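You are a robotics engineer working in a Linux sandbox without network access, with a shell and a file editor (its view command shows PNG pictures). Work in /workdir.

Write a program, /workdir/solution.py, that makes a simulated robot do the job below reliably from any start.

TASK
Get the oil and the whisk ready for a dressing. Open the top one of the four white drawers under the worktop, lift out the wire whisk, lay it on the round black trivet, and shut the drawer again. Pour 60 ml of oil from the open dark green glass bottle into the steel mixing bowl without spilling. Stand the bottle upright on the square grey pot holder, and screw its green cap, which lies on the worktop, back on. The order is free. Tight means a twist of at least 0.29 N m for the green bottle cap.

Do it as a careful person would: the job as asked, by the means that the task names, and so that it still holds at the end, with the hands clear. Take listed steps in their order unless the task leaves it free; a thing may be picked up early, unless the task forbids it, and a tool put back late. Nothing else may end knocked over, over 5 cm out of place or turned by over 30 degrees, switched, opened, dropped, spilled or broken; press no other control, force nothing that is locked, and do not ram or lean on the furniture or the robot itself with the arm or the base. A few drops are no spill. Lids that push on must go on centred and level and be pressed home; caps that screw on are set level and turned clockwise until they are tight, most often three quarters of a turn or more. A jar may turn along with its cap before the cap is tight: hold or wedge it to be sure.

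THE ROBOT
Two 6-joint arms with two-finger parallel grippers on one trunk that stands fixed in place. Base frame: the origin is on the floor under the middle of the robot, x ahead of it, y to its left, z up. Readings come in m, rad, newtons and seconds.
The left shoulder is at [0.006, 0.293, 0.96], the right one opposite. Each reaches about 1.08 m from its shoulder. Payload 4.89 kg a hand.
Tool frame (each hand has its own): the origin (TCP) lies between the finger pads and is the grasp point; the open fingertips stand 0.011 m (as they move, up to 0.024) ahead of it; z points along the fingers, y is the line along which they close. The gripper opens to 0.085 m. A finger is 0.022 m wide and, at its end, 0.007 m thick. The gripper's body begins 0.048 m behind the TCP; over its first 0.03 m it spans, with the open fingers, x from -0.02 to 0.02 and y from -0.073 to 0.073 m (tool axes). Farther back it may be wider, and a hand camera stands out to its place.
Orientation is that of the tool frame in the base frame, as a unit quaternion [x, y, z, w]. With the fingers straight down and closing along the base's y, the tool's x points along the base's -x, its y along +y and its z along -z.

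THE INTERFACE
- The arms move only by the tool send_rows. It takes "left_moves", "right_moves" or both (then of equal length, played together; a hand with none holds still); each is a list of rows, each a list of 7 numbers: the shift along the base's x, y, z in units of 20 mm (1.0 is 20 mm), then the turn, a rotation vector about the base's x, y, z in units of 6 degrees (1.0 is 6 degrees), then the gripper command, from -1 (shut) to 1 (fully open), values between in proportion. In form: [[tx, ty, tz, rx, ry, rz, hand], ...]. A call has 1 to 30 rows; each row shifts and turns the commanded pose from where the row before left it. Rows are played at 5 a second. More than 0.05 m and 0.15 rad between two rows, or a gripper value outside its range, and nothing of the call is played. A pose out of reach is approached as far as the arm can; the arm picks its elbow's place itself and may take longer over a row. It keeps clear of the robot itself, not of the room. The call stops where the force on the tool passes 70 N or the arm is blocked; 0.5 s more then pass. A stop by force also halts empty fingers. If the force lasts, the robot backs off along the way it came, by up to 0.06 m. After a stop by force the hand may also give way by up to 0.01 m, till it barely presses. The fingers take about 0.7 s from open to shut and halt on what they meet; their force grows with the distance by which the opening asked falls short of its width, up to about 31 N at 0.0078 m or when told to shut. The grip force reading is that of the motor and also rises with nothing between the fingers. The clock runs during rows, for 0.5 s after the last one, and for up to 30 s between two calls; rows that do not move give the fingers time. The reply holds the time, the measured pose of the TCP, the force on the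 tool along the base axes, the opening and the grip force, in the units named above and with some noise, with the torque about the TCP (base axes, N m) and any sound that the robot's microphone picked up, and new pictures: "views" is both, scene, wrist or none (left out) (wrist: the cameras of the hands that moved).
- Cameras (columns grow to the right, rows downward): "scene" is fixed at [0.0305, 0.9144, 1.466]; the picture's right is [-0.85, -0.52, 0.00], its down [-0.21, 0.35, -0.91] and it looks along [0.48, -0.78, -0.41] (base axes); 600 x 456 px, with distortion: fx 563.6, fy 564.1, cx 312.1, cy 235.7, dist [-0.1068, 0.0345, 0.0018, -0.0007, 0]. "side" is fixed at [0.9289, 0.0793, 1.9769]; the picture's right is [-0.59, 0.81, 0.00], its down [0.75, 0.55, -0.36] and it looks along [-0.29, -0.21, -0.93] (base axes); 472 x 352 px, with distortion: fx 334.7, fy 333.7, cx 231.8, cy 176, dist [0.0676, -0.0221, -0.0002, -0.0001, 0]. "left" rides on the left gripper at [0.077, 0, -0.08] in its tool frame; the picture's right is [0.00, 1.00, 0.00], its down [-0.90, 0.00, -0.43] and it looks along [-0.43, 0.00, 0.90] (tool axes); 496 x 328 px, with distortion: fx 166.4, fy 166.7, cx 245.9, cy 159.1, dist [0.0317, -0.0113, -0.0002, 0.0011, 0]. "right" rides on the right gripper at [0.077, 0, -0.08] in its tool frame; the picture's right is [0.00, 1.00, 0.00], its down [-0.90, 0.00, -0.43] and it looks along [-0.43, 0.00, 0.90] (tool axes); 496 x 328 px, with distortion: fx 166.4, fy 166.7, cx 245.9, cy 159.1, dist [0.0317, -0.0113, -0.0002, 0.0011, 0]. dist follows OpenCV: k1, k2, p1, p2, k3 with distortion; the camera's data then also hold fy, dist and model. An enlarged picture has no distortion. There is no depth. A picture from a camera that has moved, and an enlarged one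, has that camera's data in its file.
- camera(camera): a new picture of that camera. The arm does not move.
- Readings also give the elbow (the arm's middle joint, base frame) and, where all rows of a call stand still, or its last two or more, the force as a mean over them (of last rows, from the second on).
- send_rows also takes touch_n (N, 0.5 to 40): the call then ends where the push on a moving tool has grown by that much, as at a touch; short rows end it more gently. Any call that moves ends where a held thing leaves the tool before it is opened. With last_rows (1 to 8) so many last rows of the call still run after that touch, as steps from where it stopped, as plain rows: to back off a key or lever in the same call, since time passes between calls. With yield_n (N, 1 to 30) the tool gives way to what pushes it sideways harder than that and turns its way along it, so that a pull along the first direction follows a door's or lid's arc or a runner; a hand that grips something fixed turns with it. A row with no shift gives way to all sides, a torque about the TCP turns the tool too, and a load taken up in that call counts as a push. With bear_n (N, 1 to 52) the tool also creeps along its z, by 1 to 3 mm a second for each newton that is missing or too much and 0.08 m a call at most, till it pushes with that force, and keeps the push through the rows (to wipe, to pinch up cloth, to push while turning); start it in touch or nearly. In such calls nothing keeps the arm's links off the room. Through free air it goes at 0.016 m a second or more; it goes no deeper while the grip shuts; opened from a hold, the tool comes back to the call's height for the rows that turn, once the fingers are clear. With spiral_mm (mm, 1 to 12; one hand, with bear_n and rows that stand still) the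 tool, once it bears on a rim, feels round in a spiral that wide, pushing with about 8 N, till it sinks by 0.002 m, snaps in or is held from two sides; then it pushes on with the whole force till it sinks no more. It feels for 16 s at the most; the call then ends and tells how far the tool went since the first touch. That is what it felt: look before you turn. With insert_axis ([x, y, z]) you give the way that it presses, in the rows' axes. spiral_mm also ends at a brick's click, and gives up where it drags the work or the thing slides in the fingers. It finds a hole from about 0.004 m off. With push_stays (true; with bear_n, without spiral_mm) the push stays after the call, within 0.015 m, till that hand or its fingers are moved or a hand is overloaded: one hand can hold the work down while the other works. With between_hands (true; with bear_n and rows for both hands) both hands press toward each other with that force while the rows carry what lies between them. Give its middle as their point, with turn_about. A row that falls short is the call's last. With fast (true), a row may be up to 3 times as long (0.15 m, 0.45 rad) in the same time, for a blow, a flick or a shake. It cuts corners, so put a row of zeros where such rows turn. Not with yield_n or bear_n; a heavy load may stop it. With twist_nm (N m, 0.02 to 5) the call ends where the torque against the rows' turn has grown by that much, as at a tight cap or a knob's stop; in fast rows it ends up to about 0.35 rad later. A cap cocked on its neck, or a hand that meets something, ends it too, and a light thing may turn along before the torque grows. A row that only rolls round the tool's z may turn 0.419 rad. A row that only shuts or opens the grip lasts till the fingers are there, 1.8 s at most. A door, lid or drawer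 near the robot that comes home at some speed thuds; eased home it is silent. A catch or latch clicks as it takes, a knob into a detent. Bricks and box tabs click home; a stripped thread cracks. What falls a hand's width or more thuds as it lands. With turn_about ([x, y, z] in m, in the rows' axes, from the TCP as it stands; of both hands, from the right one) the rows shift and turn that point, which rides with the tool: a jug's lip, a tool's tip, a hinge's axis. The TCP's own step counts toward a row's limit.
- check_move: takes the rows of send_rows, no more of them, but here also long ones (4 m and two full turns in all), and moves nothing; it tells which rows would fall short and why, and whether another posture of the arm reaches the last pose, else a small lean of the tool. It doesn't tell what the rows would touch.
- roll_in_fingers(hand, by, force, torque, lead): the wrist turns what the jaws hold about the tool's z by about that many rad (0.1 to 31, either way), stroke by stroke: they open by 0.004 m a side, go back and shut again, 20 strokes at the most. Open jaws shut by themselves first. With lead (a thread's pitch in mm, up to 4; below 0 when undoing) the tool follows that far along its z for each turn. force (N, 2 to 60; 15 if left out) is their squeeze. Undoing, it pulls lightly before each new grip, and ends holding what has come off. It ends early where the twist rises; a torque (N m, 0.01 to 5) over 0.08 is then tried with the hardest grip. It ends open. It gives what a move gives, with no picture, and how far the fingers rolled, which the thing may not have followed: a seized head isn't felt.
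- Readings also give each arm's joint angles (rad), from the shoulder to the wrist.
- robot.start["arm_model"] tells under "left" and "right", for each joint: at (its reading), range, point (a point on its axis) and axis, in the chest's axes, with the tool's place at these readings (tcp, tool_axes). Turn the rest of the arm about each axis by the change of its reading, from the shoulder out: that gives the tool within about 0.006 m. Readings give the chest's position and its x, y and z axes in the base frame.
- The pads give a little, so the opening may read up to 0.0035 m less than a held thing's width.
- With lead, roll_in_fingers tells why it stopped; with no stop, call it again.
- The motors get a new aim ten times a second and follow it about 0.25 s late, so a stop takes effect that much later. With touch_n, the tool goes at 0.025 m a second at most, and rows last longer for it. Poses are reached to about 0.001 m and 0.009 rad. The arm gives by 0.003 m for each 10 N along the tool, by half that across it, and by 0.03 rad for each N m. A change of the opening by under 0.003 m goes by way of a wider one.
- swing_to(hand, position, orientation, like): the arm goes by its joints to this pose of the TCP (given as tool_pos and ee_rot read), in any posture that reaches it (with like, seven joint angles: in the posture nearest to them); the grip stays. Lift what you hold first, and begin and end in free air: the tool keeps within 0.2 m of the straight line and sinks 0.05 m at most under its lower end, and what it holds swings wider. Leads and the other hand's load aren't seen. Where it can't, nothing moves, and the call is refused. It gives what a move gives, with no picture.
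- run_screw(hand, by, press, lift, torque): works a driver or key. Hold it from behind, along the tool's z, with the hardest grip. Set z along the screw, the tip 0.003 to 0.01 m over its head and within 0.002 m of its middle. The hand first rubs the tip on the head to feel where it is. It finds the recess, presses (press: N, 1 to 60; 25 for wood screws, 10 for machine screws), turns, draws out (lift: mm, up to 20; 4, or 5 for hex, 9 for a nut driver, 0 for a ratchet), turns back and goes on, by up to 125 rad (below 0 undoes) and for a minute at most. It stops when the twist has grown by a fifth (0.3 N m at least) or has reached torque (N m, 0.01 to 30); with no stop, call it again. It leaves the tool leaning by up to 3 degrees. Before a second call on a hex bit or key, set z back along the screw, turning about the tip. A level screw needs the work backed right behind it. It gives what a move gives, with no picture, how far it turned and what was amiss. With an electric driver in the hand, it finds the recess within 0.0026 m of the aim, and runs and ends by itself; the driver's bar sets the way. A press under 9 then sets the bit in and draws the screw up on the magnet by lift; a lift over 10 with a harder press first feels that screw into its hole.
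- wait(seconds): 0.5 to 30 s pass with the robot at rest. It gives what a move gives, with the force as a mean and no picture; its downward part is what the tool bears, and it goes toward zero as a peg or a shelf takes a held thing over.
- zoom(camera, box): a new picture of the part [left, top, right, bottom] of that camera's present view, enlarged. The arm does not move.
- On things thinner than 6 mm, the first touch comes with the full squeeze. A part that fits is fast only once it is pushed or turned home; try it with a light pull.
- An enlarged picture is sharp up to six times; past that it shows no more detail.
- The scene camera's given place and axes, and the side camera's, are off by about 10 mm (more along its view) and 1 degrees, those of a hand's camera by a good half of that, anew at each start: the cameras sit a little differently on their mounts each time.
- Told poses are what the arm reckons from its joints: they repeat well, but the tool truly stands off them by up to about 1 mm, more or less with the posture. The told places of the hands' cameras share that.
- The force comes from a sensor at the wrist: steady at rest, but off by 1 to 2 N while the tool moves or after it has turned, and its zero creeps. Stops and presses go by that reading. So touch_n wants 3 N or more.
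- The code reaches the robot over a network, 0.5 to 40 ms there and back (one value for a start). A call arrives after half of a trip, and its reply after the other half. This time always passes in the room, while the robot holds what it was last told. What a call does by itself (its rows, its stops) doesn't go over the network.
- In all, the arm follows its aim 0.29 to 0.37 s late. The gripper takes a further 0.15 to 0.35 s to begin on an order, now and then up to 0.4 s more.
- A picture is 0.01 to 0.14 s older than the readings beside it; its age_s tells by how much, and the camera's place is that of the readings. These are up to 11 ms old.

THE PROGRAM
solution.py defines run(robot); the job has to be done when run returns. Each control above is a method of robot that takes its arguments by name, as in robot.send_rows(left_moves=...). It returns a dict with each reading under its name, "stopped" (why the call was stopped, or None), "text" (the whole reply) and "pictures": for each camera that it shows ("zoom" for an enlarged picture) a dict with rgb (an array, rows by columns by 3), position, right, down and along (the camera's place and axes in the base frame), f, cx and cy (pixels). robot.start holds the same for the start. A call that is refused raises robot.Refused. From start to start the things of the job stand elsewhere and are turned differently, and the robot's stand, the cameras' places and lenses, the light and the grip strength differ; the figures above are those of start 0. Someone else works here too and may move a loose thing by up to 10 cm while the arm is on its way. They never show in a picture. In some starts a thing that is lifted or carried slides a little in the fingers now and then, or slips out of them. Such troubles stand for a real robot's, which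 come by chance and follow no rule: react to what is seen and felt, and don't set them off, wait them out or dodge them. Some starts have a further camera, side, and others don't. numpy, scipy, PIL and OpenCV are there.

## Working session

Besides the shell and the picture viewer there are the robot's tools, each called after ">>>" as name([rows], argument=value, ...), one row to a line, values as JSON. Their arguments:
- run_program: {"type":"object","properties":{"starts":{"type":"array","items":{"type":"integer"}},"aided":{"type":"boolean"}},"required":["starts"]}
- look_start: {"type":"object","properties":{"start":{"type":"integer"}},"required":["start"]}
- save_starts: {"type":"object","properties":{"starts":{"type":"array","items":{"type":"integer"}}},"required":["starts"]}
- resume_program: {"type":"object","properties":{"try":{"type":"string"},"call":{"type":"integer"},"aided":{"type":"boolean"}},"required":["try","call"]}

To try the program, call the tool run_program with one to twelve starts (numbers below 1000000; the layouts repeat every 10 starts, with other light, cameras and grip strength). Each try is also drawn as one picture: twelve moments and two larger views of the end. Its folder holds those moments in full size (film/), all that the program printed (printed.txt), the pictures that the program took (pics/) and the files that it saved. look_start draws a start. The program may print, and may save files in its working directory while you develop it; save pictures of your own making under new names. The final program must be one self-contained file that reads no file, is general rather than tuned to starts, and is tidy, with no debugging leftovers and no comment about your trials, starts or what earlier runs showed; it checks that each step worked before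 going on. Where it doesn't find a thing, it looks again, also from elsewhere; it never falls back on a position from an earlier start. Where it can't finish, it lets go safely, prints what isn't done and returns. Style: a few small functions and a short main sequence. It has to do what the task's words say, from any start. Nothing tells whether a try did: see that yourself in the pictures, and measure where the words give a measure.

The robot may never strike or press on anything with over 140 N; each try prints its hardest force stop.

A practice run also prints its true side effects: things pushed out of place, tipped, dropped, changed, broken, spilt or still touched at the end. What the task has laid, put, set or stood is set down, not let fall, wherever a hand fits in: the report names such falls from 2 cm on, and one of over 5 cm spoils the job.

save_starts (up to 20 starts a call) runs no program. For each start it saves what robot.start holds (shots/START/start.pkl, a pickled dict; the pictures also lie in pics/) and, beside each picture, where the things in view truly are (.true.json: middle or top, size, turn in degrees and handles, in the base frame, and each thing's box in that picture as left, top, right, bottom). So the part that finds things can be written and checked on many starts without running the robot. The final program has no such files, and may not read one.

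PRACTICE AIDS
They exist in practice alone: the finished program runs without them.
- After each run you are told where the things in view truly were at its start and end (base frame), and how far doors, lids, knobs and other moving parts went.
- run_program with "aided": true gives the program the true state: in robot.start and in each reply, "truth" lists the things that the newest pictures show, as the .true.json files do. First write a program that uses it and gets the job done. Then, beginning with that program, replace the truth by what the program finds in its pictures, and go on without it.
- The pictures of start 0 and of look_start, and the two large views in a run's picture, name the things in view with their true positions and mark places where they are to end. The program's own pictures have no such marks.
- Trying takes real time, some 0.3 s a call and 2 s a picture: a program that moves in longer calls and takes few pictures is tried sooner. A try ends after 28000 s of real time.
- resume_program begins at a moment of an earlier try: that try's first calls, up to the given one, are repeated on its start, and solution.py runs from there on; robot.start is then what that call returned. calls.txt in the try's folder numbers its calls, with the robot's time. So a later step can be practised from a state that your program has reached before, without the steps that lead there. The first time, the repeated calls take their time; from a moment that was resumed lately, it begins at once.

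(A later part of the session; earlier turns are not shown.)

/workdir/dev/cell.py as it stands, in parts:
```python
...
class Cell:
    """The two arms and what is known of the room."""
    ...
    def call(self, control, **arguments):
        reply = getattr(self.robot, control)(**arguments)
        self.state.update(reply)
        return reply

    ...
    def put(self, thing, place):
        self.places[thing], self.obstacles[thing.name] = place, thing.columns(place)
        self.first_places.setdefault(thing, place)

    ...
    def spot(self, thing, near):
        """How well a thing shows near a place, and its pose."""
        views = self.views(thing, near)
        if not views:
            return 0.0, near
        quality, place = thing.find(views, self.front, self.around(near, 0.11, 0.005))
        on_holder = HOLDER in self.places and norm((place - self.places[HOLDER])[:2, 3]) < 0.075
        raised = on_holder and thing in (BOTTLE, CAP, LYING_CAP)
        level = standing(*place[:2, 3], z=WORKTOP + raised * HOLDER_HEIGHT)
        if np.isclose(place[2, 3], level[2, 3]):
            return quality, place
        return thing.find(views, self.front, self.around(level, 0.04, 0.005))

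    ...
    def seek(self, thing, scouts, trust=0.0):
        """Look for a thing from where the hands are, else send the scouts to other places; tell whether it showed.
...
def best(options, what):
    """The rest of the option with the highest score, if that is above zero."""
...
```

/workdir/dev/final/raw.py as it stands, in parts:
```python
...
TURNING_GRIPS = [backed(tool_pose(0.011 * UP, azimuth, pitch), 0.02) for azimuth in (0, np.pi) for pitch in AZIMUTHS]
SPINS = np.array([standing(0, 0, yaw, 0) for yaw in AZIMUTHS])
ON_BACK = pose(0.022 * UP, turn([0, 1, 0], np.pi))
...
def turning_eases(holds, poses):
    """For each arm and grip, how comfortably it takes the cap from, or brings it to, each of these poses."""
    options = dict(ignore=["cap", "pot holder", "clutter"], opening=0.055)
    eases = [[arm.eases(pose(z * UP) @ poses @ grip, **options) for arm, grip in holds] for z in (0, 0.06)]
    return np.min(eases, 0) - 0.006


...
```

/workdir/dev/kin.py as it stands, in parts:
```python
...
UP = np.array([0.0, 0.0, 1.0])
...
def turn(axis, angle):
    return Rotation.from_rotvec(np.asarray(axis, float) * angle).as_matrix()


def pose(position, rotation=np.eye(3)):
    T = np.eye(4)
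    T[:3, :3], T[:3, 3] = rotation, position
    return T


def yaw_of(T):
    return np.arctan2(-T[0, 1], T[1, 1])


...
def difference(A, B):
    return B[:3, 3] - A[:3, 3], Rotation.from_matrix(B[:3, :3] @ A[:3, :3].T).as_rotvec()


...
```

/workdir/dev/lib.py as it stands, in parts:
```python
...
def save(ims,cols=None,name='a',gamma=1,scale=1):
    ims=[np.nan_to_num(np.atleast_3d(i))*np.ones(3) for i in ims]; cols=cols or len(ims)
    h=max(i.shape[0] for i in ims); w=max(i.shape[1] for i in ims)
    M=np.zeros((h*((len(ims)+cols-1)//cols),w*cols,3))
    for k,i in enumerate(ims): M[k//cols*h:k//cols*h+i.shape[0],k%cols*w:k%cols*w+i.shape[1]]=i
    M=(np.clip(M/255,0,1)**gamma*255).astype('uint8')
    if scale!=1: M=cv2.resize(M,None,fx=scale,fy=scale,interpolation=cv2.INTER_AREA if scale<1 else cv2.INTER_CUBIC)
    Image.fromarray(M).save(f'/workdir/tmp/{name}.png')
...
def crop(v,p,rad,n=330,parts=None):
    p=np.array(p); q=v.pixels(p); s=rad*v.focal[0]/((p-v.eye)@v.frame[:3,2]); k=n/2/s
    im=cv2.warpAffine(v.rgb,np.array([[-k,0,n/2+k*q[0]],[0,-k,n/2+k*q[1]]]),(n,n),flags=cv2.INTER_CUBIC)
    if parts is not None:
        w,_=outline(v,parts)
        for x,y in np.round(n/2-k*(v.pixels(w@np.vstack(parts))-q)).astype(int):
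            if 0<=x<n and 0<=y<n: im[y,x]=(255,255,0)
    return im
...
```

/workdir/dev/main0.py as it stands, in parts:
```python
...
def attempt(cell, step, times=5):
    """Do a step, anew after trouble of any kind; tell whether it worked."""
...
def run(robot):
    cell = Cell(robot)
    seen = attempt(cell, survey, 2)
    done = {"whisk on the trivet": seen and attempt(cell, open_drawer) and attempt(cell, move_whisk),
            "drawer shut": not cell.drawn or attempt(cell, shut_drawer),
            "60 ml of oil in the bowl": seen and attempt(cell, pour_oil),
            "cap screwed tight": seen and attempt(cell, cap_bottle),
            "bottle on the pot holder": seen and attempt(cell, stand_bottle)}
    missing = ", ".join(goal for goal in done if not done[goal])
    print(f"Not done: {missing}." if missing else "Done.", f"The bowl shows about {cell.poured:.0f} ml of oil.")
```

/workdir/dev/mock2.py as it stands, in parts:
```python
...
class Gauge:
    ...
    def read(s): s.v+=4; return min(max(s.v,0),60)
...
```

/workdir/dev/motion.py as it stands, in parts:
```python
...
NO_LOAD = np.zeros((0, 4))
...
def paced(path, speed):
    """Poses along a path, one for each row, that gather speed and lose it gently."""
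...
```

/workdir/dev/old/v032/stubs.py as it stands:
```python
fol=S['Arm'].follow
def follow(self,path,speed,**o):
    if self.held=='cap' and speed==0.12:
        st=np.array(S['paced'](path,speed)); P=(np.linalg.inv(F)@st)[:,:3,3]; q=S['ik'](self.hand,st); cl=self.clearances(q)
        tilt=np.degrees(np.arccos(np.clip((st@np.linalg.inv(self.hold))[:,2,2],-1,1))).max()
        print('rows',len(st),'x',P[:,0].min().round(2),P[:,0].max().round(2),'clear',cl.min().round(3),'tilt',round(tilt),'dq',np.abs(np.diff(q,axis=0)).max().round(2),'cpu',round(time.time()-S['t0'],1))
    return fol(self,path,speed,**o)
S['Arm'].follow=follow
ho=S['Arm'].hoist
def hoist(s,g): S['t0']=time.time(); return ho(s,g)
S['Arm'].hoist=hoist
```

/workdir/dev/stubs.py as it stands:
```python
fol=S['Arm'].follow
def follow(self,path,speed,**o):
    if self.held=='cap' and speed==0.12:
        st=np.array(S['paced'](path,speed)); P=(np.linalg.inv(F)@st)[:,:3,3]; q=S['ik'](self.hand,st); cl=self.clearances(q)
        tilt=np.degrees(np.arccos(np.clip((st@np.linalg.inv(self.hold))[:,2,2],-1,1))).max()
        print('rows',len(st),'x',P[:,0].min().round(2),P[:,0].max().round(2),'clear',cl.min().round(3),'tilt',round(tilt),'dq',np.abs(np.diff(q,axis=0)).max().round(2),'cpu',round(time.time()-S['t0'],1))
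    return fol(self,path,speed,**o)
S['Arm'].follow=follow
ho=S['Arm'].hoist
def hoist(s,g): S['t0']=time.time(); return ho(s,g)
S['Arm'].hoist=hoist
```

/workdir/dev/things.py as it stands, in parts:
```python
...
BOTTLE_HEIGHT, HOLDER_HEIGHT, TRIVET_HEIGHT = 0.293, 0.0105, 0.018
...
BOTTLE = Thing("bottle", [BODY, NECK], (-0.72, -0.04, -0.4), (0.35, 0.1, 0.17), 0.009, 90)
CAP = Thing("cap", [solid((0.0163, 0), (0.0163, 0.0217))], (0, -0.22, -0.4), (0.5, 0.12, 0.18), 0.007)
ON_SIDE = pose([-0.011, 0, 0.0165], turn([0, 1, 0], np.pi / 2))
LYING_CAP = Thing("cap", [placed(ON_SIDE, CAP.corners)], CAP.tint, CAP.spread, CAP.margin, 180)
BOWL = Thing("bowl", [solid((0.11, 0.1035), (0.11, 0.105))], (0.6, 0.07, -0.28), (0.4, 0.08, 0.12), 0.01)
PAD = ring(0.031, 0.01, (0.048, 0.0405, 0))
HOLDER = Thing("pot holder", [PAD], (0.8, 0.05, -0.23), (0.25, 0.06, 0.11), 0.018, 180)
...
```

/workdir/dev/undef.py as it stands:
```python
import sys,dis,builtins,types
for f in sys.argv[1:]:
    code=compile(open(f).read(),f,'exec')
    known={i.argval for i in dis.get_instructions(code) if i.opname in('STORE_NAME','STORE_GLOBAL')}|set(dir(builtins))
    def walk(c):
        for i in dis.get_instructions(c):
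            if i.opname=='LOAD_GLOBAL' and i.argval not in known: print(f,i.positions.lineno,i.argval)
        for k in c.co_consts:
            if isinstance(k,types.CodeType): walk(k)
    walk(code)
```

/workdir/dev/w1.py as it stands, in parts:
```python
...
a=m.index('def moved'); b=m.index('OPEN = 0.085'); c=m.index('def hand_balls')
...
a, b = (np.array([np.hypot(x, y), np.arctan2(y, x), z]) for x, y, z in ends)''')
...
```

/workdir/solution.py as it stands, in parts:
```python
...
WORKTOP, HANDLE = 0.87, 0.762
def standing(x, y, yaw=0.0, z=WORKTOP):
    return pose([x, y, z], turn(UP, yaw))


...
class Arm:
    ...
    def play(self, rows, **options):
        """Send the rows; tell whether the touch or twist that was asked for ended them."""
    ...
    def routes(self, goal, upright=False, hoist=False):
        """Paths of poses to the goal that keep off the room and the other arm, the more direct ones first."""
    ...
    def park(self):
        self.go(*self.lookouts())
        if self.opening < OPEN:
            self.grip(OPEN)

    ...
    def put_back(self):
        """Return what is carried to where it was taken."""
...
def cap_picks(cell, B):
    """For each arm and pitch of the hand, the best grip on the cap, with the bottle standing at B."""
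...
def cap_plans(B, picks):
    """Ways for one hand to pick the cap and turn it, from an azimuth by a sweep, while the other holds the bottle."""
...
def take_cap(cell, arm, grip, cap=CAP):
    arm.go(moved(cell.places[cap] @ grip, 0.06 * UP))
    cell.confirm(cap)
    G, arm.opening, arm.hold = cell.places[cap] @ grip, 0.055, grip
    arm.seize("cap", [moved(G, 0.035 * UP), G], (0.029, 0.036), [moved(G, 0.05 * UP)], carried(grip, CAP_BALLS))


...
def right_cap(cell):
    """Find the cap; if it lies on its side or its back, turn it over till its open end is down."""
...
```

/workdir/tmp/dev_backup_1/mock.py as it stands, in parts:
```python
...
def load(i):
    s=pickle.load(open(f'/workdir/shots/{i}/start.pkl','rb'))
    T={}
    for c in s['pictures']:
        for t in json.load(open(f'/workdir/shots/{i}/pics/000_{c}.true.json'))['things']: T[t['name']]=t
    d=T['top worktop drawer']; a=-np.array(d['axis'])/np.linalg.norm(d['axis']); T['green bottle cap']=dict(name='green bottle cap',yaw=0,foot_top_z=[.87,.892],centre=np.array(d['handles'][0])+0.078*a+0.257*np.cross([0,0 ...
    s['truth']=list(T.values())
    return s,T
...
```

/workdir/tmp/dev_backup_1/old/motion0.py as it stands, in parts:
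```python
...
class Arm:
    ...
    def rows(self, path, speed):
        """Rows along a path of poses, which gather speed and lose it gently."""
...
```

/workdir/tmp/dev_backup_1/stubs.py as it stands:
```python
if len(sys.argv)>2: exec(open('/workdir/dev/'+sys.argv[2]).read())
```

```bash
cd /workdir/runs; for s in 4 5; do echo "=== $s"; awk '/^lie/{n++} n>=2' 035_start$s/log.txt | grep -v "zoom\|camera" | cut -c1-150 | head -$((s==4?34:30)); done
```

```text
=== 4
lie 0.93 0.9 0.3
plan turn the cap over 0.003 ['right']
TROUBLE the right arm finds no clear way
#91 88.2 send l 2 [0.4205, 0.3003, 1.3601] [-0.1, 0.4, 1.0] [0.0, 0.03, -0.05] 0.0852 
#92 89.3 send r 2 [0.4196, -0.2997, 1.3601] [-0.6, -1.1, 1.1] [-0.02, 0.11, 0.09] 0.0852 
#93 90.3 send l 2 [0.4196, 0.2997, 1.3603] [0.4, 0.6, 0.9] [-0.05, 0.08, -0.05] 0.0852 
#94 91.4 send r 2 [0.4201, -0.3001, 1.3601] [-1.0, -0.7, 1.0] [-0.05, 0.06, 0.03] 0.0852 
cap 2 0.48 0.55 [0.6456 0.2937 0.0179]
cap 1 0.51 0.79 [0.6461 0.2817 0.0244]
cap 1 0.74 0.75 [ 0.6455  0.2946 -0.0321]
cap 1 0.51 0.77 [0.6437 0.2822 0.0578]
cap 1 0.74 0.7 [0.6421 0.2866 0.056 ]
lie 0.95 0.91 0.17
plan turn the cap over 0.003 ['right']
#99 103.4 send r 24 [0.6325, 0.2917, 0.9567] [-3.0, -1.2, 5.0] [-0.13, 0.19, 0.15] 0.0852 
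cap 1 0.21 0.68 [ 0.6402  0.2794 -0.1712]
TROUBLE the cap isn't where it was
#103 104.9 send l 2 [0.4197, 0.2998, 1.3603] [0.1, 0.4, 0.9] [0.01, 0.05, -0.03] 0.0852 
#104 111.2 send r 24 [0.4203, -0.2998, 1.3597] [-0.5, -0.7, 1.1] [-0.06, 0.13, 0.08] 0.0852 
#105 112.2 send l 2 [0.42, 0.2998, 1.3593] [-0.1, 0.4, 1.6] [0.0, 0.05, -0.03] 0.0852 
#106 113.2 send r 2 [0.4203, -0.2998, 1.3597] [-0.7, -0.8, 1.2] [-0.07, 0.11, 0.07] 0.0852 
cap 2 0.45 0.51 [ 0.6451  0.2943 -0.0422]
cap 2 0.47 0.41 [0.6455 0.2948 0.1199]
cap 1 0.51 0.75 [0.6462 0.2816 0.0023]
cap 1 0.73 0.72 [ 0.6452  0.2946 -0.0215]
cap 1 0.5 0.74 [0.6439 0.2821 0.07  ]
cap 1 0.73 0.71 [0.6412 0.2864 3.1923]
lie 0.9 0.89 0.29
plan turn the cap over 0.003 ['right']
#115 128.5 send r 27 [0.6323, 0.293, 0.9564] [-2.7, -1.4, 4.5] [-0.09, 0.17, 0.19] 0.0852 
cap 1 0.23 0.65 [0.6407 0.2788 0.1942]
TROUBLE the cap isn't where it was
#119 130.0 send l 2 [0.4202, 0.2996, 1.3601] [0.2, 0.8, 0.6] [-0.05, 0.03, -0.06] 0.0852 
#120 136.2 send r 24 [0.4201, -0.2996, 1.3597] [-0.3, -0.7, 0.9] [-0.04, 0.12, 0.09] 0.0852 
=== 5
lie 1.01 1.0 0.53
plan turn the cap over 0.003 ['left']
#91 90.7 send l 14 [0.7552, 0.5213, 0.9585] [-1.2, 0.6, -2.6] [-0.29, -0.24, 0.12] 0.0853 
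cap 2 0.31 0.53 [ 0.7513  0.5106 -0.0908]
cap 2 0.3 0.53 [ 0.7514  0.5107 -0.055 ]
#98 94.7 send l 14 [0.7504, 0.5207, 0.9118] [-0.8, 0.1, 0.5] [-0.06, -0.01, 0.01] 0.0552 stopped in row 13 (left hand): the force on the tool changed 
TROUBLE the left hand missed the cap
#99 95.5 send l 1 [0.7504, 0.5207, 0.9119] [-0.8, -0.3, -0.3] [-0.09, -0.07, 0.04] 0.0552 
#100 96.8 send l 3 [0.7504, 0.5209, 0.9473] [-0.2, 0.2, -0.3] [-0.04, -0.02, -0.02] 0.0552 
#101 100.2 send l 14 [0.4195, 0.2994, 1.3597] [0.8, -1.2, 2.2] [0.17, 0.28, -0.01] 0.0552 
#102 101.5 send l 1 [0.4194, 0.2994, 1.3598] [1.4, -1.5, 2.3] [0.21, 0.35, 0.02] 0.0853 
#103 102.5 send r 2 [0.4198, -0.3, 1.3603] [-1.3, 0.5, -0.1] [-0.06, -0.12, -0.17] 0.0853 
#104 103.5 send l 2 [0.4204, 0.3007, 1.3597] [1.7, -1.1, 1.7] [0.16, 0.35, 0.0] 0.0853 
#105 104.6 send r 2 [0.421, -0.2996, 1.3595] [-1.0, 0.2, -0.3] [-0.01, -0.11, -0.12] 0.0853 
cap 2 0.51 0.57 [ 0.756   0.5112 -0.0579]
cap 1 0.55 0.69 [0.7561 0.5111 0.0529]
cap 1 0.57 0.82 [ 0.7513  0.5098 -0.0575]
cap 1 0.57 0.74 [0.7517 0.5088 0.4057]
cap 1 0.57 0.87 [0.7458 0.4974 0.0391]
lie 0.84 0.92 0.59
plan turn the cap over 0.003 ['left']
#110 113.8 send l 14 [0.7529, 0.5205, 0.958] [0.0, -0.3, 0.9] [0.09, 0.04, -0.02] 0.0853 
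cap 2 0.33 0.5 [ 0.7565  0.509  -0.0391]
cap 2 0.32 0.5 [ 0.7504  0.5095 -0.0858]
#117 117.9 send l 13 [0.7542, 0.5187, 0.8987] [-0.5, -0.5, 1.9] [0.03, -0.05, 0.08] 0.0552 
#118 119.3 send l 1 [0.7544, 0.5188, 0.898] [-0.8, 0.6, -0.1] [-0.08, -0.1, 0.05] 0.0332 
#119 121.0 send l 5 [0.7529, 0.5185, 0.948] [-0.1, 0.7, -0.3] [-0.08, -0.02, -0.02] 0.0332 
#120 127.9 send l 30 [0.6915, 0.4948, 1.0422] [-1.3, -0.3, 2.8] [0.3, -0.04, 0.1] 0.0329 
#121 132.2 send l 16 [0.596, 0.271, 0.9366] [-0.8, 0.2, 2.9] [0.36, -0.03, 0.11] 0.0 stopped in row 16 (left hand): the held thing left the tool; the 
TROUBLE the cap slipped out of the left hand
```

```bash
cd /workdir/runs; python3 -c "
from PIL import Image
o=Image.new('RGB',(1280,1200))
for k,s in enumerate((4,5)):
    o.paste(Image.open(f'035_start{s}/film.png').convert('RGB').crop((0,0,1280,600)),(0,600*k))
o.save('/workdir/tmp/a.png')"
```

```text
(no output)
```

View /workdir/tmp/a.png

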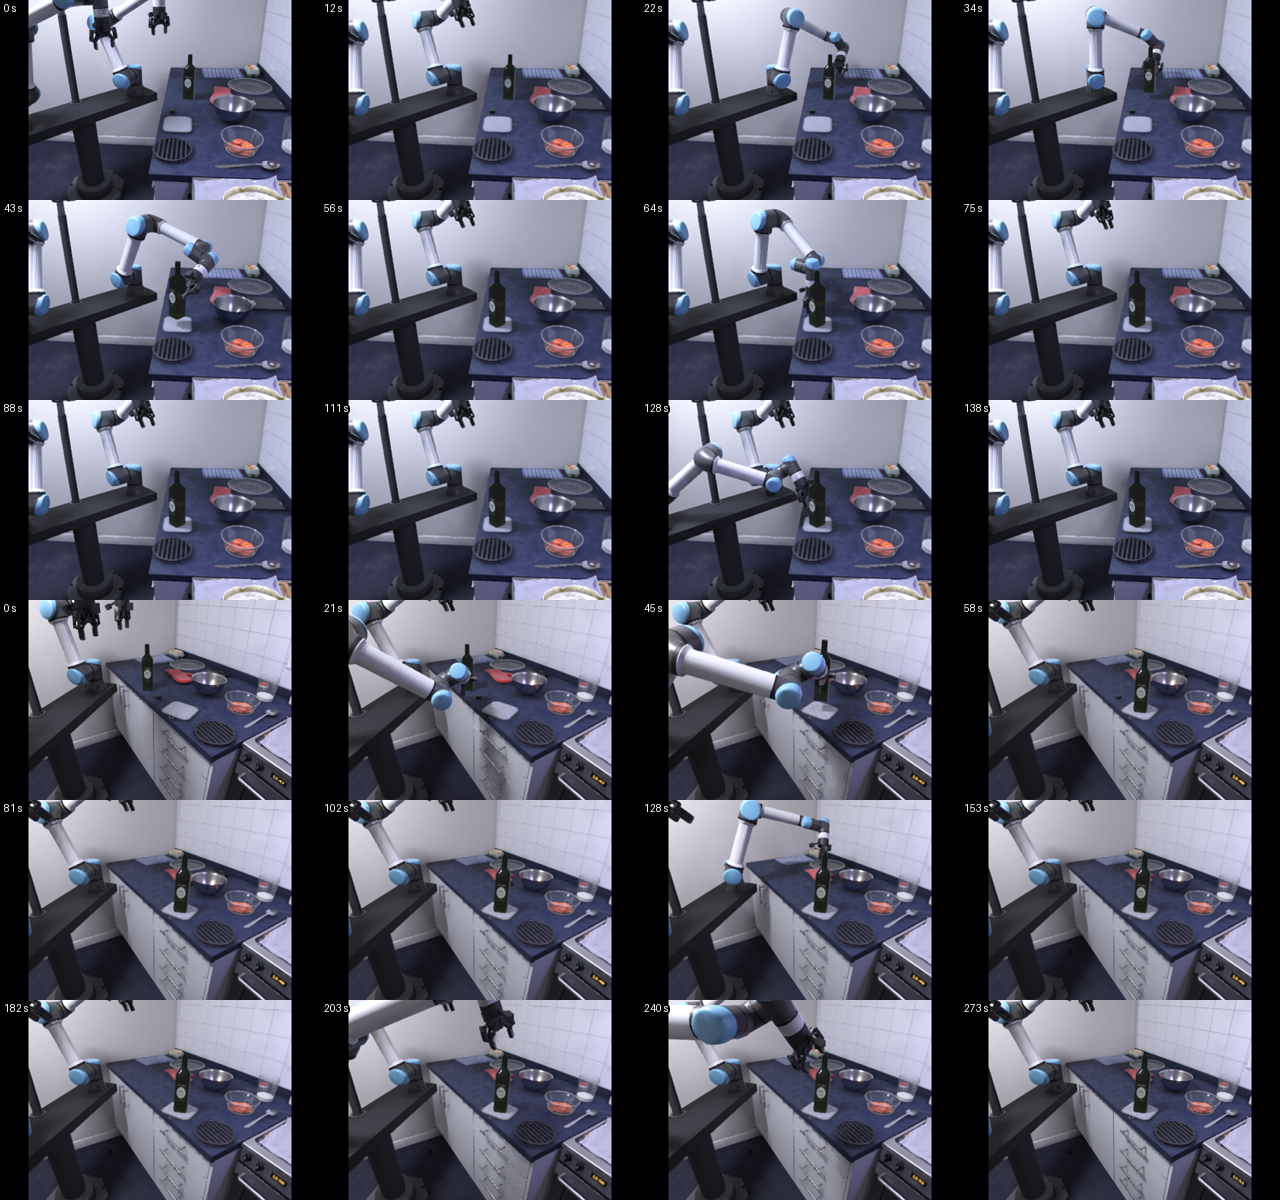

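```bash
cd /workdir/runs; python3 -c "
from PIL import Image
import pickle,numpy as np
o=Image.new('RGB',(1488,656))
for k,(s,n) in enumerate(((4,95),(4,96),(4,100),(5,92),(5,93),(5,106))):
    p=list(pickle.load(open(f'035_start{s}/call{n:03d}.pkl','rb'))['pictures'].values())[0]
    o.paste(Image.fromarray(np.uint8(255*(np.array(p['rgb'])/255)**.6)).resize((496,328)),(496*(k%3),328*(k//3)))
o.save('/workdir/tmp/a.png')"; sed -n 1,112p ../dev/things.py
```

```text
# ---- The things ------------------------------------------------------------------------------------------------------


def tints(view, F):
    """Lightness, redness and blueness, each against that of the bare blue worktop, whose sheen changes smoothly."""
    logs = np.log(blur(view.rgb, 0.7) + 8) @ np.array([[1, 1, 1], [3, -3, 0], [0, -3, 3]]).T / 3
    y, x = np.indices(logs.shape[:2]) / len(logs) - 0.6
    terms = np.dstack([x ** 0, x, y, x * x, x * y, y * y])
    samples = view.sample(worktop_grid(F)[:40], np.dstack([logs, terms]))
    values, A = np.hsplit(samples[np.isfinite(samples[..., 0])], [3])
    if len(values) < 50:
        return logs * np.nan
    bare = np.median(values[values[:, 2] >= np.median(values[:, 2])], 0)
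    for _ in range(4):
        trust = np.exp(-0.5 * np.sum(((values - bare) / [0.25, 0.06, 0.1]) ** 2, 1)) + 1e-9
        stiffness = 3e-4 * trust.sum() * np.diag([0, 1, 1, 1, 1, 1])
        sheen = np.linalg.solve(A.T * trust @ A + stiffness, A.T * trust @ values)
        bare = A @ sheen
    return logs - np.clip(terms @ sheen, *np.percentile(bare[trust >= trust.max() / 2], [3, 97], axis=0))


def solid(*rings):
    return np.vstack([ring(*r) for r in rings])


def disc(width):
    return cv2.getStructuringElement(cv2.MORPH_ELLIPSE, [int(width / 2) * 2 + 1] * 2)


class Thing:
    """A kind of thing on the worktop.

    It has convex parts, a tint with its spread, a margin off its edge beyond which that tint is sure, and a turn in
    degrees that leaves it looking the same.
    """

    def __init__(self, name, parts, tint, spread, margin, symmetry=1):
        self.name, self.parts, self.tint, self.spread, self.margin = name, parts, tint, spread, margin
        self.corners, self.symmetry = np.vstack(parts), np.radians(symmetry)

    def columns(self, place):
        return [column(place[:3, 3], norm(part[:, :2], axis=1).max(), part[:, 2].max()) for part in self.parts]

    def marks(self, view, F, feet):
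        """How much each pixel has the thing's tint, with gaps a finger wide filled in."""
        marks = np.exp(-0.5 * np.sum(((tints(view, F) - self.tint) / self.spread) ** 2, 2))
        gap = disc(0.018 * view.focal[0] / norm(feet.mean((0, 1)) - view.eye))
        return cv2.morphologyEx(np.nan_to_num(marks), cv2.MORPH_CLOSE, gap) + 0 * marks

    def likeness(self, views, marks, feet):
        """For a grid of places, by how much the marks would fall off across its silhouette."""
        falls = []
        for view, mark in zip(views, marks):
            weights, normals = outline(view, [feet.mean((0, 1)) + part for part in self.parts])
            some = np.linspace(0, len(weights) - 1, 60).astype(int)
            edge = feet[..., None, :] + weights[some] @ self.corners
            out = self.margin * normals[some] @ view.frame[:3, :2].T
            falls.append(view.sample(edge - out, mark) - view.sample(edge + out, mark))
        falls = np.concatenate(falls, 2)
        return np.nansum(falls, 2) / np.maximum(np.isfinite(falls).sum(2), 0.7 * falls.shape[2])

    def guesses(self, views, F):
        """The three likeliest places on the whole worktop."""
        feet = worktop_grid(F)
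        scores = self.likeness(views, [self.marks(view, F, feet) for view in views], feet)
        peaks = (scores == ndimage.maximum_filter(scores, 17)) & (scores > max(0.1, 0.45 * scores.max()))
        return [pose(foot) for foot in feet[peaks][np.argsort(-scores[peaks])[:3]]]

    def find(self, views, F, feet):
        """How well it shows near one of a grid of places, and its pose there."""
        marks = [self.marks(view, F, feet) for view in views]
        scores = self.likeness(views, marks, feet) * np.all(placed(inv(F), feet)[..., :2] > [0.02, -0.25], 2)
        x, y, z = feet.reshape(-1, 3)[scores.argmax()]
        shape = lambda values: [placed(standing(*values, z), part) for part in self.parts]
        yaws = np.arange(0, self.symmetry, 0.27)
        rough = [search(views, marks, shape, [x, y, yaw], [0.01, 0.01, 0.07]) for yaw in yaws]
        rough.sort(key=itemgetter(1), reverse=True)
        fits = [fit(views, shape, values, [0.004, 0.004, 0.1]) for values, _ in rough[:3]]
        values, share = max(fits, key=itemgetter(1))
        log(self.name, len(views), round(scores.max(), 2), round(share, 2), values)
        return scores.max() * share, standing(*values, z)


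BOTTLE_HEIGHT, HOLDER_HEIGHT, TRIVET_HEIGHT = 0.293, 0.0105, 0.018
BODY = solid((0.015, 0.002, 0.0192), (0.015, 0.2007, 0.0192), (0.0254, 0.2085, 0.0072), (0.0157, 0.229))
NECK = solid((0.0138, 0.229), (0.0135, 0.2918))
BOTTLE = Thing("bottle", [BODY, NECK], (-0.72, -0.04, -0.4), (0.35, 0.1, 0.17), 0.009, 90)
CAP = Thing("cap", [solid((0.0163, 0), (0.0163, 0.0217))], (0, -0.22, -0.4), (0.5, 0.12, 0.18), 0.007)
ON_SIDE = pose([-0.011, 0, 0.0165], turn([0, 1, 0], np.pi / 2))
LYING_CAP = Thing("cap", [placed(ON_SIDE, CAP.corners)], CAP.tint, CAP.spread, CAP.margin, 180)
BOWL = Thing("bowl", [solid((0.11, 0.1035), (0.11, 0.105))], (0.6, 0.07, -0.28), (0.4, 0.08, 0.12), 0.01)
PAD = ring(0.031, 0.01, (0.048, 0.0405, 0))
HOLDER = Thing("pot holder", [PAD], (0.8, 0.05, -0.23), (0.25, 0.06, 0.11), 0.018, 180)
TRIVET = Thing("trivet", [solid((0.0896, 0.012), (0.0896, 0.018))], (-0.3, 0.05, -0.13), (0.22, 0.04, 0.09), 0.012)

FINE = 0.002
# Places along the whisk, and its radius there.
WHISK_PROFILE = np.array([[-0.135, 0.01], [-0.02, 0.01], [-0.018, 0.006], [0.06, 0.023], [0.098, 0.028],
                          [0.125, 0.022], [0.143, 0.008]])


def whisk_axis(x):
    """Points along the whisk as it lies on a level; its own x runs from its middle towards the wires."""
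    return np.multiply.outer(x, [1, 0, 0.07]) + 0.0195 * UP


def whisk_marks(view, F, floor):
    """How much each point of a floor looks like the whisk: light on the worktop, dark and lined in the drawer."""
    points = floor + 0.02 * UP
    light = view.sample(points, blur(view.light, 0.6))
```

View /workdir/tmp/a.png

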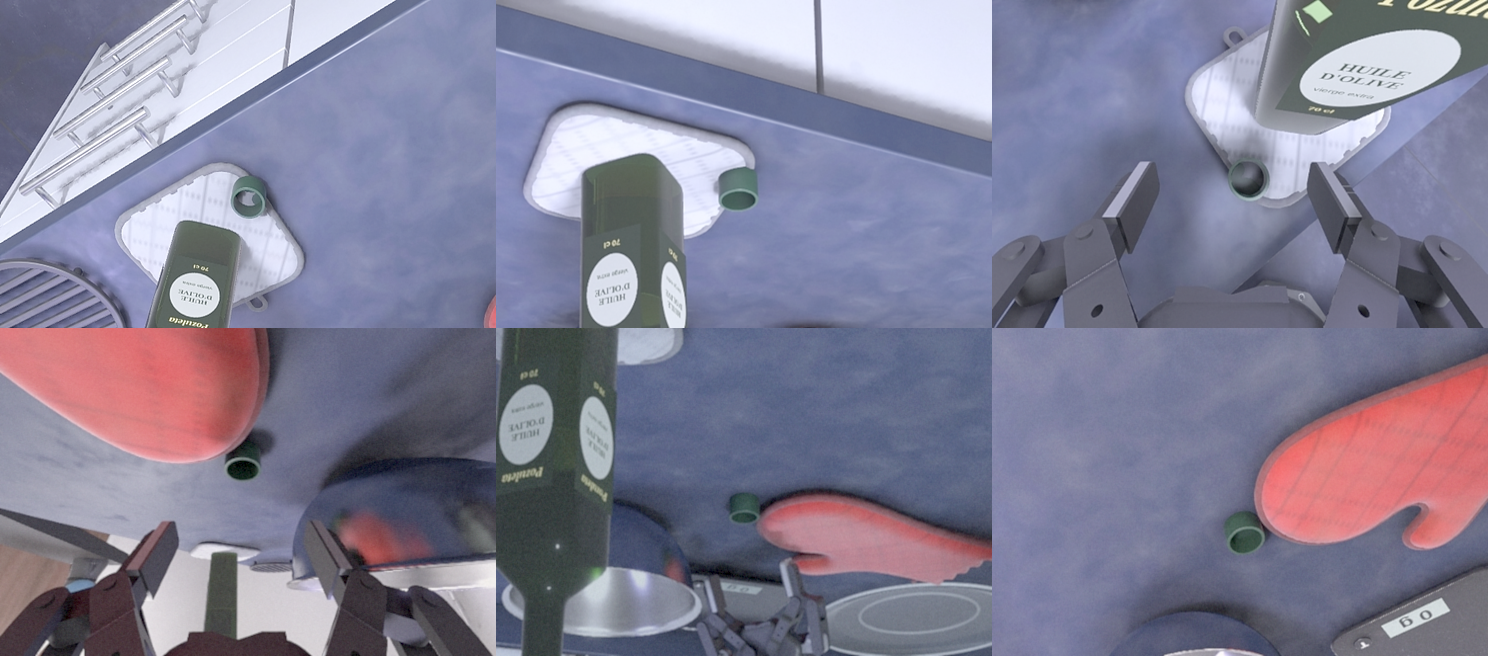

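```bash
cd /workdir/dev; grep -n "^def ring" -A6 view.py kin.py motion.py fit.py | head -10; python3 - <<'E'
s=open('cell.py').read()
old='''        on_holder = HOLDER in self.places and norm((place - self.places[HOLDER])[:2, 3]) < 0.075
        raised = on_holder and thing in (BOTTLE, CAP, LYING_CAP)
'''
new='''        raised = thing in (BOTTLE, CAP, LYING_CAP) and HOLDER in self.places and on_pad(place, self.places[HOLDER])
'''
assert old in s; open('cell.py','w').write(s.replace(old,new))
s=open('things.py').read()
s=s.replace('''def whisk_axis(x):''','''def on_pad(place, holder):
    """Whether a place lies on the pot holder, or too near its edge for a thing to stand beside it."""
    return cv2.pointPolygonTest(PAD[:, :2].astype(np.float32), (inv(holder) @ place)[:2, 3].tolist(), True) > -0.011


def whisk_axis(x):''')
open('things.py','w').write(s)
s=open('main0.py').read()
open('main0.py','w').write(s.replace('attempt(cell, cap_bottle)','attempt(cell, cap_bottle, 8)'))
E
cat > e12.py <<'E'


def drop(cell, last=False):
    rng = np.random.default_rng()
    local = lambda T: (inv(cell.front) @ T)[:3, 3]
    if cell.at is not None:
        if not cell.seek(CAP, cell.free):
            if not cell.seek(LYING_CAP, cell.free):
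                print("LOST from", (cell.at - WORKTOP * UP).round(2)); cell.lost = True; return
            cell.put(CAP, cell.places[LYING_CAP])
        print("from", (cell.at - WORKTOP * UP).round(2), "went", (local(cell.places[CAP]) - cell.at)[:2].round(2)); cell.at = None
    right_cap(cell)
    B = cell.places[BOTTLE]
    arm, pick, grip, azimuth, sweep = best(cap_plans(B, cap_picks(cell, B)), "screw the cap on")
    take_cap(cell, arm, pick)
    if last:
        arm.put_back(); return
    goal = pose(B[:3, 3] + (BOTTLE_HEIGHT + 0.035) * UP, turn(UP, azimuth - yaw_of(pick))) @ pick
    path = next(chain(arm.routes(goal, upright=True, hoist=True), arm.routes(goal, hoist=True), arm.routes(goal)))
    stops = paced(path, 0.12); rows = [arm.row(*difference(A, B)) for A, B in zip(stops, stops[1:])]
    n = int(rng.uniform(0.15, 0.85) * len(rows))
    for row in rows[n:]: row[6] = 0.0
    arm.opening, arm.held, arm.load, arm.origin, arm.way_out = 0.0425, None, NO_LOAD, [], []
    arm.play(rows[:n + 3]); cell.at = local(stops[n + 1] @ inv(pick))
    cell.call("wait", seconds=2); arm.park()


def keep(cell):
    drop(cell, True)


def run(robot):
    cell = Cell(robot); cell.at = None; cell.lost = False
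    attempt(cell, survey); attempt(cell, stand_bottle)
    for step in (drop, drop, drop, keep):
        if not attempt(cell, step, 4) or cell.lost:
            break
E
./mk main0 e12; python3 undef.py ../solution.py; python3 - <<'E'
exec(open('/workdir/solution.py').read().split('import pickle, json')[0])
H=standing(0.728,0.261,-np.pi/4)
print([on_pad(standing(*p),H) for p in ((0.6456,0.2937),(0.728,0.261),(0.6,0.3))], [on_pad(standing(x,0),standing(0,0)) for x in (0.085,0.092)])
E
python3 mock2.py 4 2>&1 | tail -8
```

```text
[True, True, False] [True, False]
put_back: 't0'
keep: 't0'
put_back: 't0'
keep: 't0'
put_back: 't0'
keep: 't0'
put_back: 't0'
4 sim 94 cpu 10
```

>>> run_program(starts=[0,1,2,4,6,8], aided=true)

```text
start 0: the program ran to its end; ended at 206 s after 174 calls; force stops 0; side effects: olive oil/cap on the floor; picture: runs/036_start0/film.png
truly, at the start (base frame, m): top worktop drawer middle [0.828, -0.329, 0.746], slid to 0.0 (shut 0.0, open 0.475); trivet middle [0.66, -0.381, 0.879], turned -46.0 degrees; olive oil bottle middle [0.932, 0.04, 1.016], turned 148.0 degrees; steel mixing bowl middle [1.065, -0.307, 0.922], turned -49.0 degrees; pot holder middle [0.814, -0.15, 0.876], turned -142.0 degrees
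truly, at the end (base frame, m): top worktop drawer middle [0.828, -0.329, 0.746], slid to 0.0 (shut 0.0, open 0.475); trivet middle [0.66, -0.381, 0.879], turned -46.0 degrees; olive oil bottle middle [0.806, -0.138, 1.026], turned 92.0 degrees; steel mixing bowl middle [1.065, -0.307, 0.922], turned -49.0 degrees; pot holder middle [0.814, -0.15, 0.876], turned -142.0 degrees
truly, parts that move: top worktop drawer slides from 0 (shut) to 475 (open) mm: 0 at the start, 0 to 0 on the way, 0 at the end; second worktop drawer slides from 0 (shut) to 475 (open) mm: 0 at the start, 0 to 0 on the way, 0 at the end
LOST from [0.08 0.17 0.34]

start 1: the program ran to its end; ended at 133 s after 159 calls; force stops 0; side effects: olive oil/cap was dropped, not set down; picture: runs/036_start1/film.png
truly, at the start (base frame, m): top worktop drawer middle [0.965, 0.192, 0.746], slid to 0.0 (shut 0.0, open 0.475); trivet middle [0.96, 0.023, 0.879], turned 140.0 degrees; olive oil bottle middle [0.68, 0.435, 1.016], turned 96.0 degrees; steel mixing bowl middle [0.901, 0.386, 0.922], turned 136.0 degrees; pot holder middle [0.777, 0.15, 0.876], turned -44.0 degrees
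truly, at the end (base frame, m): top worktop drawer middle [0.965, 0.192, 0.746], slid to 0.0 (shut 0.0, open 0.475); trivet middle [0.96, 0.023, 0.879], turned 140.0 degrees; olive oil bottle middle [0.767, 0.14, 1.026], turned 97.0 degrees; steel mixing bowl middle [0.901, 0.386, 0.922], turned 136.0 degrees; pot holder middle [0.777, 0.15, 0.876], turned -44.0 degrees
truly, parts that move: top worktop drawer slides from 0 (shut) to 475 (open) mm: 0 at the start, 0 to 0 on the way, 0 at the end; second worktop drawer slides from 0 (shut) to 475 (open) mm: 0 at the start, 0 to 0 on the way, 0 at the end
from [0.13 0.24 0.19] went [0. 0.]
from [0.16 0.18 0.32] went [0.04 0.02]
drop: no arm can turn the cap over
drop: no arm can turn the cap over
drop: no arm can turn the cap over
drop: no arm can turn the cap over

start 2: the program ran to its end; ended at 116 s after 129 calls; force stops 0; side effects: none; picture: runs/036_start2/film.png
truly, at the start (base frame, m): top worktop drawer middle [0.918, -0.247, 0.746], slid to 0.0 (shut 0.0, open 0.475); trivet middle [0.799, -0.339, 0.879], turned 3.0 degrees; olive oil bottle middle [0.881, 0.206, 1.016], turned 70.0 degrees; steel mixing bowl middle [1.02, -0.05, 0.922], turned -90.0 degrees; pot holder middle [0.8, -0.13, 0.876], turned -90.0 degrees
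truly, at the end (base frame, m): top worktop drawer middle [0.918, -0.247, 0.746], slid to 0.0 (shut 0.0, open 0.475); trivet middle [0.799, -0.339, 0.879], turned 3.0 degrees; olive oil bottle middle [0.787, -0.128, 1.026], turned 0.0 degrees; steel mixing bowl middle [1.02, -0.05, 0.922], turned -90.0 degrees; pot holder middle [0.8, -0.13, 0.876], turned -90.0 degrees
truly, parts that move: top worktop drawer slides from 0 (shut) to 475 (open) mm: 0 at the start, 0 to 0 on the way, 0 at the end; kitchen scale tare button slides from 0 (shut) to 2 (open) mm: -0 at the start, -0 to -0 on the way, -0 at the end; second worktop drawer slides from 0 (shut) to 475 (open) mm: 0 at the start, 0 to 0 on the way, 0 at the end
from [0.09 0.27 0.3 ] went [0.18 0.03]
drop: no arm can turn the cap over
drop: no arm can turn the cap over
drop: no arm can turn the cap over
drop: no arm can turn the cap over

start 4: the program ran to its end; ended at 169 s after 169 calls; force stops 0; side effects: olive oil/cap was dropped, not set down; picture: runs/036_start4/film.png
truly, at the start (base frame, m): top worktop drawer middle [0.895, 0.262, 0.746], slid to 0.0 (shut 0.0, open 0.475); trivet middle [0.874, 0.078, 0.879], turned -46.0 degrees; olive oil bottle middle [0.503, 0.556, 1.016], turned 28.0 degrees; steel mixing bowl middle [0.87, 0.52, 0.922], turned 45.0 degrees; pot holder middle [0.728, 0.261, 0.876], turned -45.0 degrees
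truly, at the end (base frame, m): top worktop drawer middle [0.895, 0.262, 0.746], slid to 0.0 (shut 0.0, open 0.475); trivet middle [0.874, 0.078, 0.879], turned -46.0 degrees; olive oil bottle middle [0.718, 0.248, 1.026], turned 0.0 degrees; steel mixing bowl middle [0.87, 0.52, 0.922], turned 45.0 degrees; pot holder middle [0.728, 0.261, 0.876], turned -45.0 degrees
truly, parts that move: top worktop drawer slides from 0 (shut) to 475 (open) mm: 0 at the start, 0 to 0 on the way, 0 at the end; kitchen scale tare button slides from 0 (shut) to 2 (open) mm: -0 at the start, -0 to -0 on the way, -0 at the end; second worktop drawer slides from 0 (shut) to 475 (open) mm: 0 at the start, 0 to 0 on the way, 0 at the end
from [0.13 0.15 0.34] went [0.07 0.09]
from [0.19 0.15 0.33] went [-0.01 -0.  ]
from [0.28 0.14 0.22] went [ 0.14 -0.11]
keep: no arm can turn the cap over
keep: no arm can turn the cap over
keep: no arm can turn the cap over
keep: no arm can turn the cap over

start 6: the program ran to its end; ended at 335 s after 241 calls; force stops 0; side effects: olive oil/cap was dropped, not set down; picture: runs/036_start6/film.png
truly, at the start (base frame, m): top worktop drawer middle [0.93, 0.156, 0.746], slid to 0.0 (shut 0.0, open 0.475); trivet middle [0.972, -0.064, 0.879], turned -49.0 degrees; olive oil bottle middle [0.491, 0.42, 1.016], turned 1.0 degrees; steel mixing bowl middle [0.974, 0.441, 0.922], turned -126.0 degrees; pot holder middle [0.789, 0.093, 0.876], turned 125.0 degrees
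truly, at the end (base frame, m): top worktop drawer middle [0.93, 0.156, 0.746], slid to 0.0 (shut 0.0, open 0.475); trivet middle [0.972, -0.064, 0.879], turned -49.0 degrees; olive oil bottle middle [0.801, 0.102, 1.026], turned -1.0 degrees; steel mixing bowl middle [0.974, 0.441, 0.922], turned -126.0 degrees; pot holder middle [0.789, 0.093, 0.876], turned 125.0 degrees
truly, parts that move: top worktop drawer slides from 0 (shut) to 475 (open) mm: 0 at the start, 0 to 0 on the way, 0 at the end; oven temperature dial turns from 0 (shut) to 280 (open) degrees: 0 at the start, 0 to 0 on the way, 0 at the end; second worktop drawer slides from 0 (shut) to 475 (open) mm: 0 at the start, 0 to 0 on the way, 0 at the end; kitchen scale tare button slides from 0 (shut) to 2 (open) mm: -0 at the start, -0 to -0 on the way, -0 at the end; right base cupboard door turns from 0 (shut) to 108 (open) degrees: 0 at the start, 0 to 0 on the way, 0 at the end
from [0.15 0.17 0.33] went [-0.01 -0.02]
from [0.23 0.16 0.26] went [0.08 0.03]
drop: the left arm fell short: stopped in row 14 (left hand): the held thing left the tool; the commanded pose is now the measured one
from [0.15 0.21 0.27] went [-0.01 -0.  ]

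start 8: the program ran to its end; ended at 216 s after 188 calls; force stops 0; side effects: olive oil/cap on the floor; olive oil/cap was dropped, not set down; picture: runs/036_start8/film.png
truly, at the start (base frame, m): top worktop drawer middle [0.758, -0.258, 0.746], slid to 0.0 (shut 0.0, open 0.475); trivet middle [0.579, -0.231, 0.879], turned 162.0 degrees; olive oil bottle middle [0.957, 0.04, 1.016], turned 70.0 degrees; steel mixing bowl middle [0.969, -0.24, 0.922], turned 122.0 degrees; pot holder middle [0.756, -0.092, 0.876], turned -135.0 degrees
truly, at the end (base frame, m): top worktop drawer middle [0.758, -0.258, 0.746], slid to 0.0 (shut 0.0, open 0.475); trivet middle [0.579, -0.231, 0.879], turned 162.0 degrees; olive oil bottle middle [0.745, -0.084, 1.026], turned 1.0 degrees; steel mixing bowl middle [0.969, -0.24, 0.922], turned 122.0 degrees; pot holder middle [0.756, -0.092, 0.876], turned -135.0 degrees
truly, parts that move: top worktop drawer slides from 0 (shut) to 475 (open) mm: 0 at the start, 0 to 0 on the way, 0 at the end; second worktop drawer slides from 0 (shut) to 475 (open) mm: 0 at the start, 0 to 0 on the way, 0 at the end; oven temperature dial turns from 0 (shut) to 280 (open) degrees: 0 at the start, 0 to 0 on the way, 0 at the end
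LOST from [0.09 0.16 0.33]
```

```bash
cd /workdir/dev; cp old/v032/solution.py ../solution.py; sed -i "s/S\['t0'\],1/S.get('t0',0),1/" stubs.py; for d in ../runs/036_*; do echo $d; grep "^lie\|^plan turn\|TROUBLE\|^=====" $d/log.txt | sed 's/plan turn the cap over/turn/; s/===== /=/' | tr '\n' ';' | cut -c1-700; echo; done
```

```text
../runs/036_start0
=survey;=stand_bottle;=drop;lie 1.33 1.0 -0.49;=drop;

../runs/036_start1
=survey;=stand_bottle;=drop;lie 1.32 1.1 -0.48;=drop;lie 1.44 1.12 -0.51;=drop;lie 0.51 1.27 -0.6;turn -0.0093 ['left'];TROUBLE no arm can turn the cap over;=drop;lie 0.61 1.26 -0.63;turn -0.0088 ['left'];TROUBLE no arm can turn the cap over;=drop;lie 0.62 1.3 -0.63;turn -0.0088 ['left'];TROUBLE no arm can turn the cap over;=drop;lie 0.56 1.25 -0.65;turn -0.0091 ['left'];TROUBLE no arm can turn the cap over;

../runs/036_start2
=survey;=stand_bottle;=drop;lie 1.3 1.19 -0.48;=drop;lie 0.68 1.33 -0.61;turn -0.0134 ['right'];TROUBLE no arm can turn the cap over;=drop;lie 0.68 1.31 -0.63;turn -0.0134 ['right'];TROUBLE no arm can turn the cap over;=drop;lie 0.65 1.29 -0.6;turn -0.0036 ['left'];TROUBLE no arm can turn the cap over;=drop;lie 0.64 1.28 -0.61;turn -0.0141 ['right'];TROUBLE no arm can turn the cap over;

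../runs/036_start4
=survey;=stand_bottle;=drop;lie 1.56 1.01 -0.44;=drop;lie 1.56 1.22 -0.46;=drop;lie 0.59 0.53 -0.46;=keep;lie 0.75 1.24 -0.73;turn -0.0242 ['left'];TROUBLE no arm can turn the cap over;=keep;lie 0.73 1.2 -0.7;turn -0.0246 ['left'];TROUBLE no arm can turn the cap over;=keep;lie 0.75 1.19 -0.69;turn -0.0247 ['left'];TROUBLE no arm can turn the cap over;=keep;lie 0.74 1.2 -0.7;turn -0.0247 ['left'];TROUBLE no arm can turn the cap over;

../runs/036_start6
=survey;=stand_bottle;=drop;lie 1.31 1.06 -0.5;=drop;lie 0.99 0.75 -0.5;=drop;lie 0.8 0.75 0.88;turn 0.003 ['left'];lie 0.73 1.23 -0.97;turn 0.015 ['left'];lie 1.27 1.12 -0.5;TROUBLE the left arm fell short: stopped in row 14 (left hand): the held thing left the tool; the commanded pose is now the measured one;=drop;lie 0.82 0.87 1.36;turn 0.003 ['left'];lie 0.75 1.25 -0.8;turn 0.015 ['left'];lie 1.28 1.09 -0.5;=keep;lie 1.21 1.11 -0.52;

../runs/036_start8
=survey;=stand_bottle;=drop;lie 1.11 0.9 -0.45;=drop;
```

```bash
cd /workdir/dev; cat > e13.py <<'E'


def run(robot):
    cell = Cell(robot)
    attempt(cell, survey); attempt(cell, stand_bottle)
    rng = np.random.default_rng(1); B = cell.places[BOTTLE]
    holds, ends = list(product(cell.arms, TURNING_GRIPS)), cell.first_places[CAP] @ np.vstack([SPINS, SPINS @ ON_SIDE])
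    stood, laid = np.hsplit(turning_eases(holds, ends), 2)
    onward = np.minimum(laid, stood.max(1, keepdims=True)).max(0)
    after = np.hstack([stood, np.minimum(laid, onward)]).max(1)
    out = []
    while len(out) < 24:
        x, y = [0.12, 0.22] + rng.normal(size=2) * 0.085
        C = cell.front @ standing(x, y, rng.uniform(0, 7))
        if x < 0.025 or norm((C - B)[:2, 3]) < 0.055 or norm((C - cell.places[BOWL])[:2, 3]) < 0.09: continue
        cell.put(CAP, C)
        side = np.minimum(turning_eases(holds, [C @ ON_SIDE]).max(1), after).max()
        back = np.minimum(turning_eases(holds, C @ SPINS @ ON_BACK).max(1), after).max()
        picks = cap_picks(cell, B)
        up = max((o[0] for o in cap_plans(B, picks)), default=-1)
        out.append([side > 0, back > 0, up > 0, len(picks) > 0])
        if not picks: print("nopick B %.2f W %.2f" % (norm((C - B)[:2, 3]), norm((C - cell.places[BOWL])[:2, 3])), end=";")
    print()
    print("side back up anypick", np.sum(out, 0), "onward", (onward[24:] > 0).sum())
E
./mk main0 e13; time ./mocks 0 9; grep -n "^def hand_balls" -A12 *.py | grep -v "^w[12]\|^lib" | cut -d- -f3- | head -16
```

```text
side back up anypick [ 7  0 24 24] onward 0|0 sim 36 cpu 73|
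side back up anypick [22 24 24 24] onward 6|1 sim 36 cpu 76|
side back up anypick [22 24 24 24] onward 2|2 sim 35 cpu 71|
side back up anypick [23 24 24 24] onward 4|3 sim 37 cpu 70|
side back up anypick [23 24 24 24] onward 6|4 sim 38 cpu 70|
side back up anypick [24 24 24 24] onward 12|5 sim 37 cpu 70|
side back up anypick [24 24 24 24] onward 12|7 sim 34 cpu 67|
side back up anypick [24 24 24 24] onward 12|6 sim 37 cpu 74|
nopick B 0.08 W 0.21;|side back up anypick [19  0 23 23] onward 0|8 sim 35 cpu 76|
side back up anypick [24 24 24 24] onward 5|9 sim 43 cpu 73|
motion.py:68:def hand_balls(opening):
    """Balls (x, y, z, radius) that cover the camera, the palm and the fingers."""
    half, ahead = opening / 2, 0.013 * (1 - (opening / OPEN) ** 2)
    finger = [(0.036 + 0.35 * half, -0.065, 0.024), (0.016 + 0.9 * half, ahead - 0.036, 0.018),
              (half + 0.005, ahead - 0.014, 0.011), (half + 0.003, ahead + 0.002, 0.009)]
    fingers = [[0, side * y, z, r] for side in (-1, 1) for y, z, r in finger]
    return np.array([[0.085, 0, -0.092, 0.026], [0, 0, -0.08, 0.034], *fingers])


def paced(path, speed):
    """Poses along a path, one for each row, that gather speed and lose it gently."""
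    steps = np.array([np.concatenate(difference(A, B)) for A, B in zip(path, path[1:])])
    lengths = np.maximum(norm(steps[:, :3], axis=1), norm(steps[:, 3:], axis=1) / 3)
real	6m4.758s
user	11m16.041s
sys	0m0.884s
```

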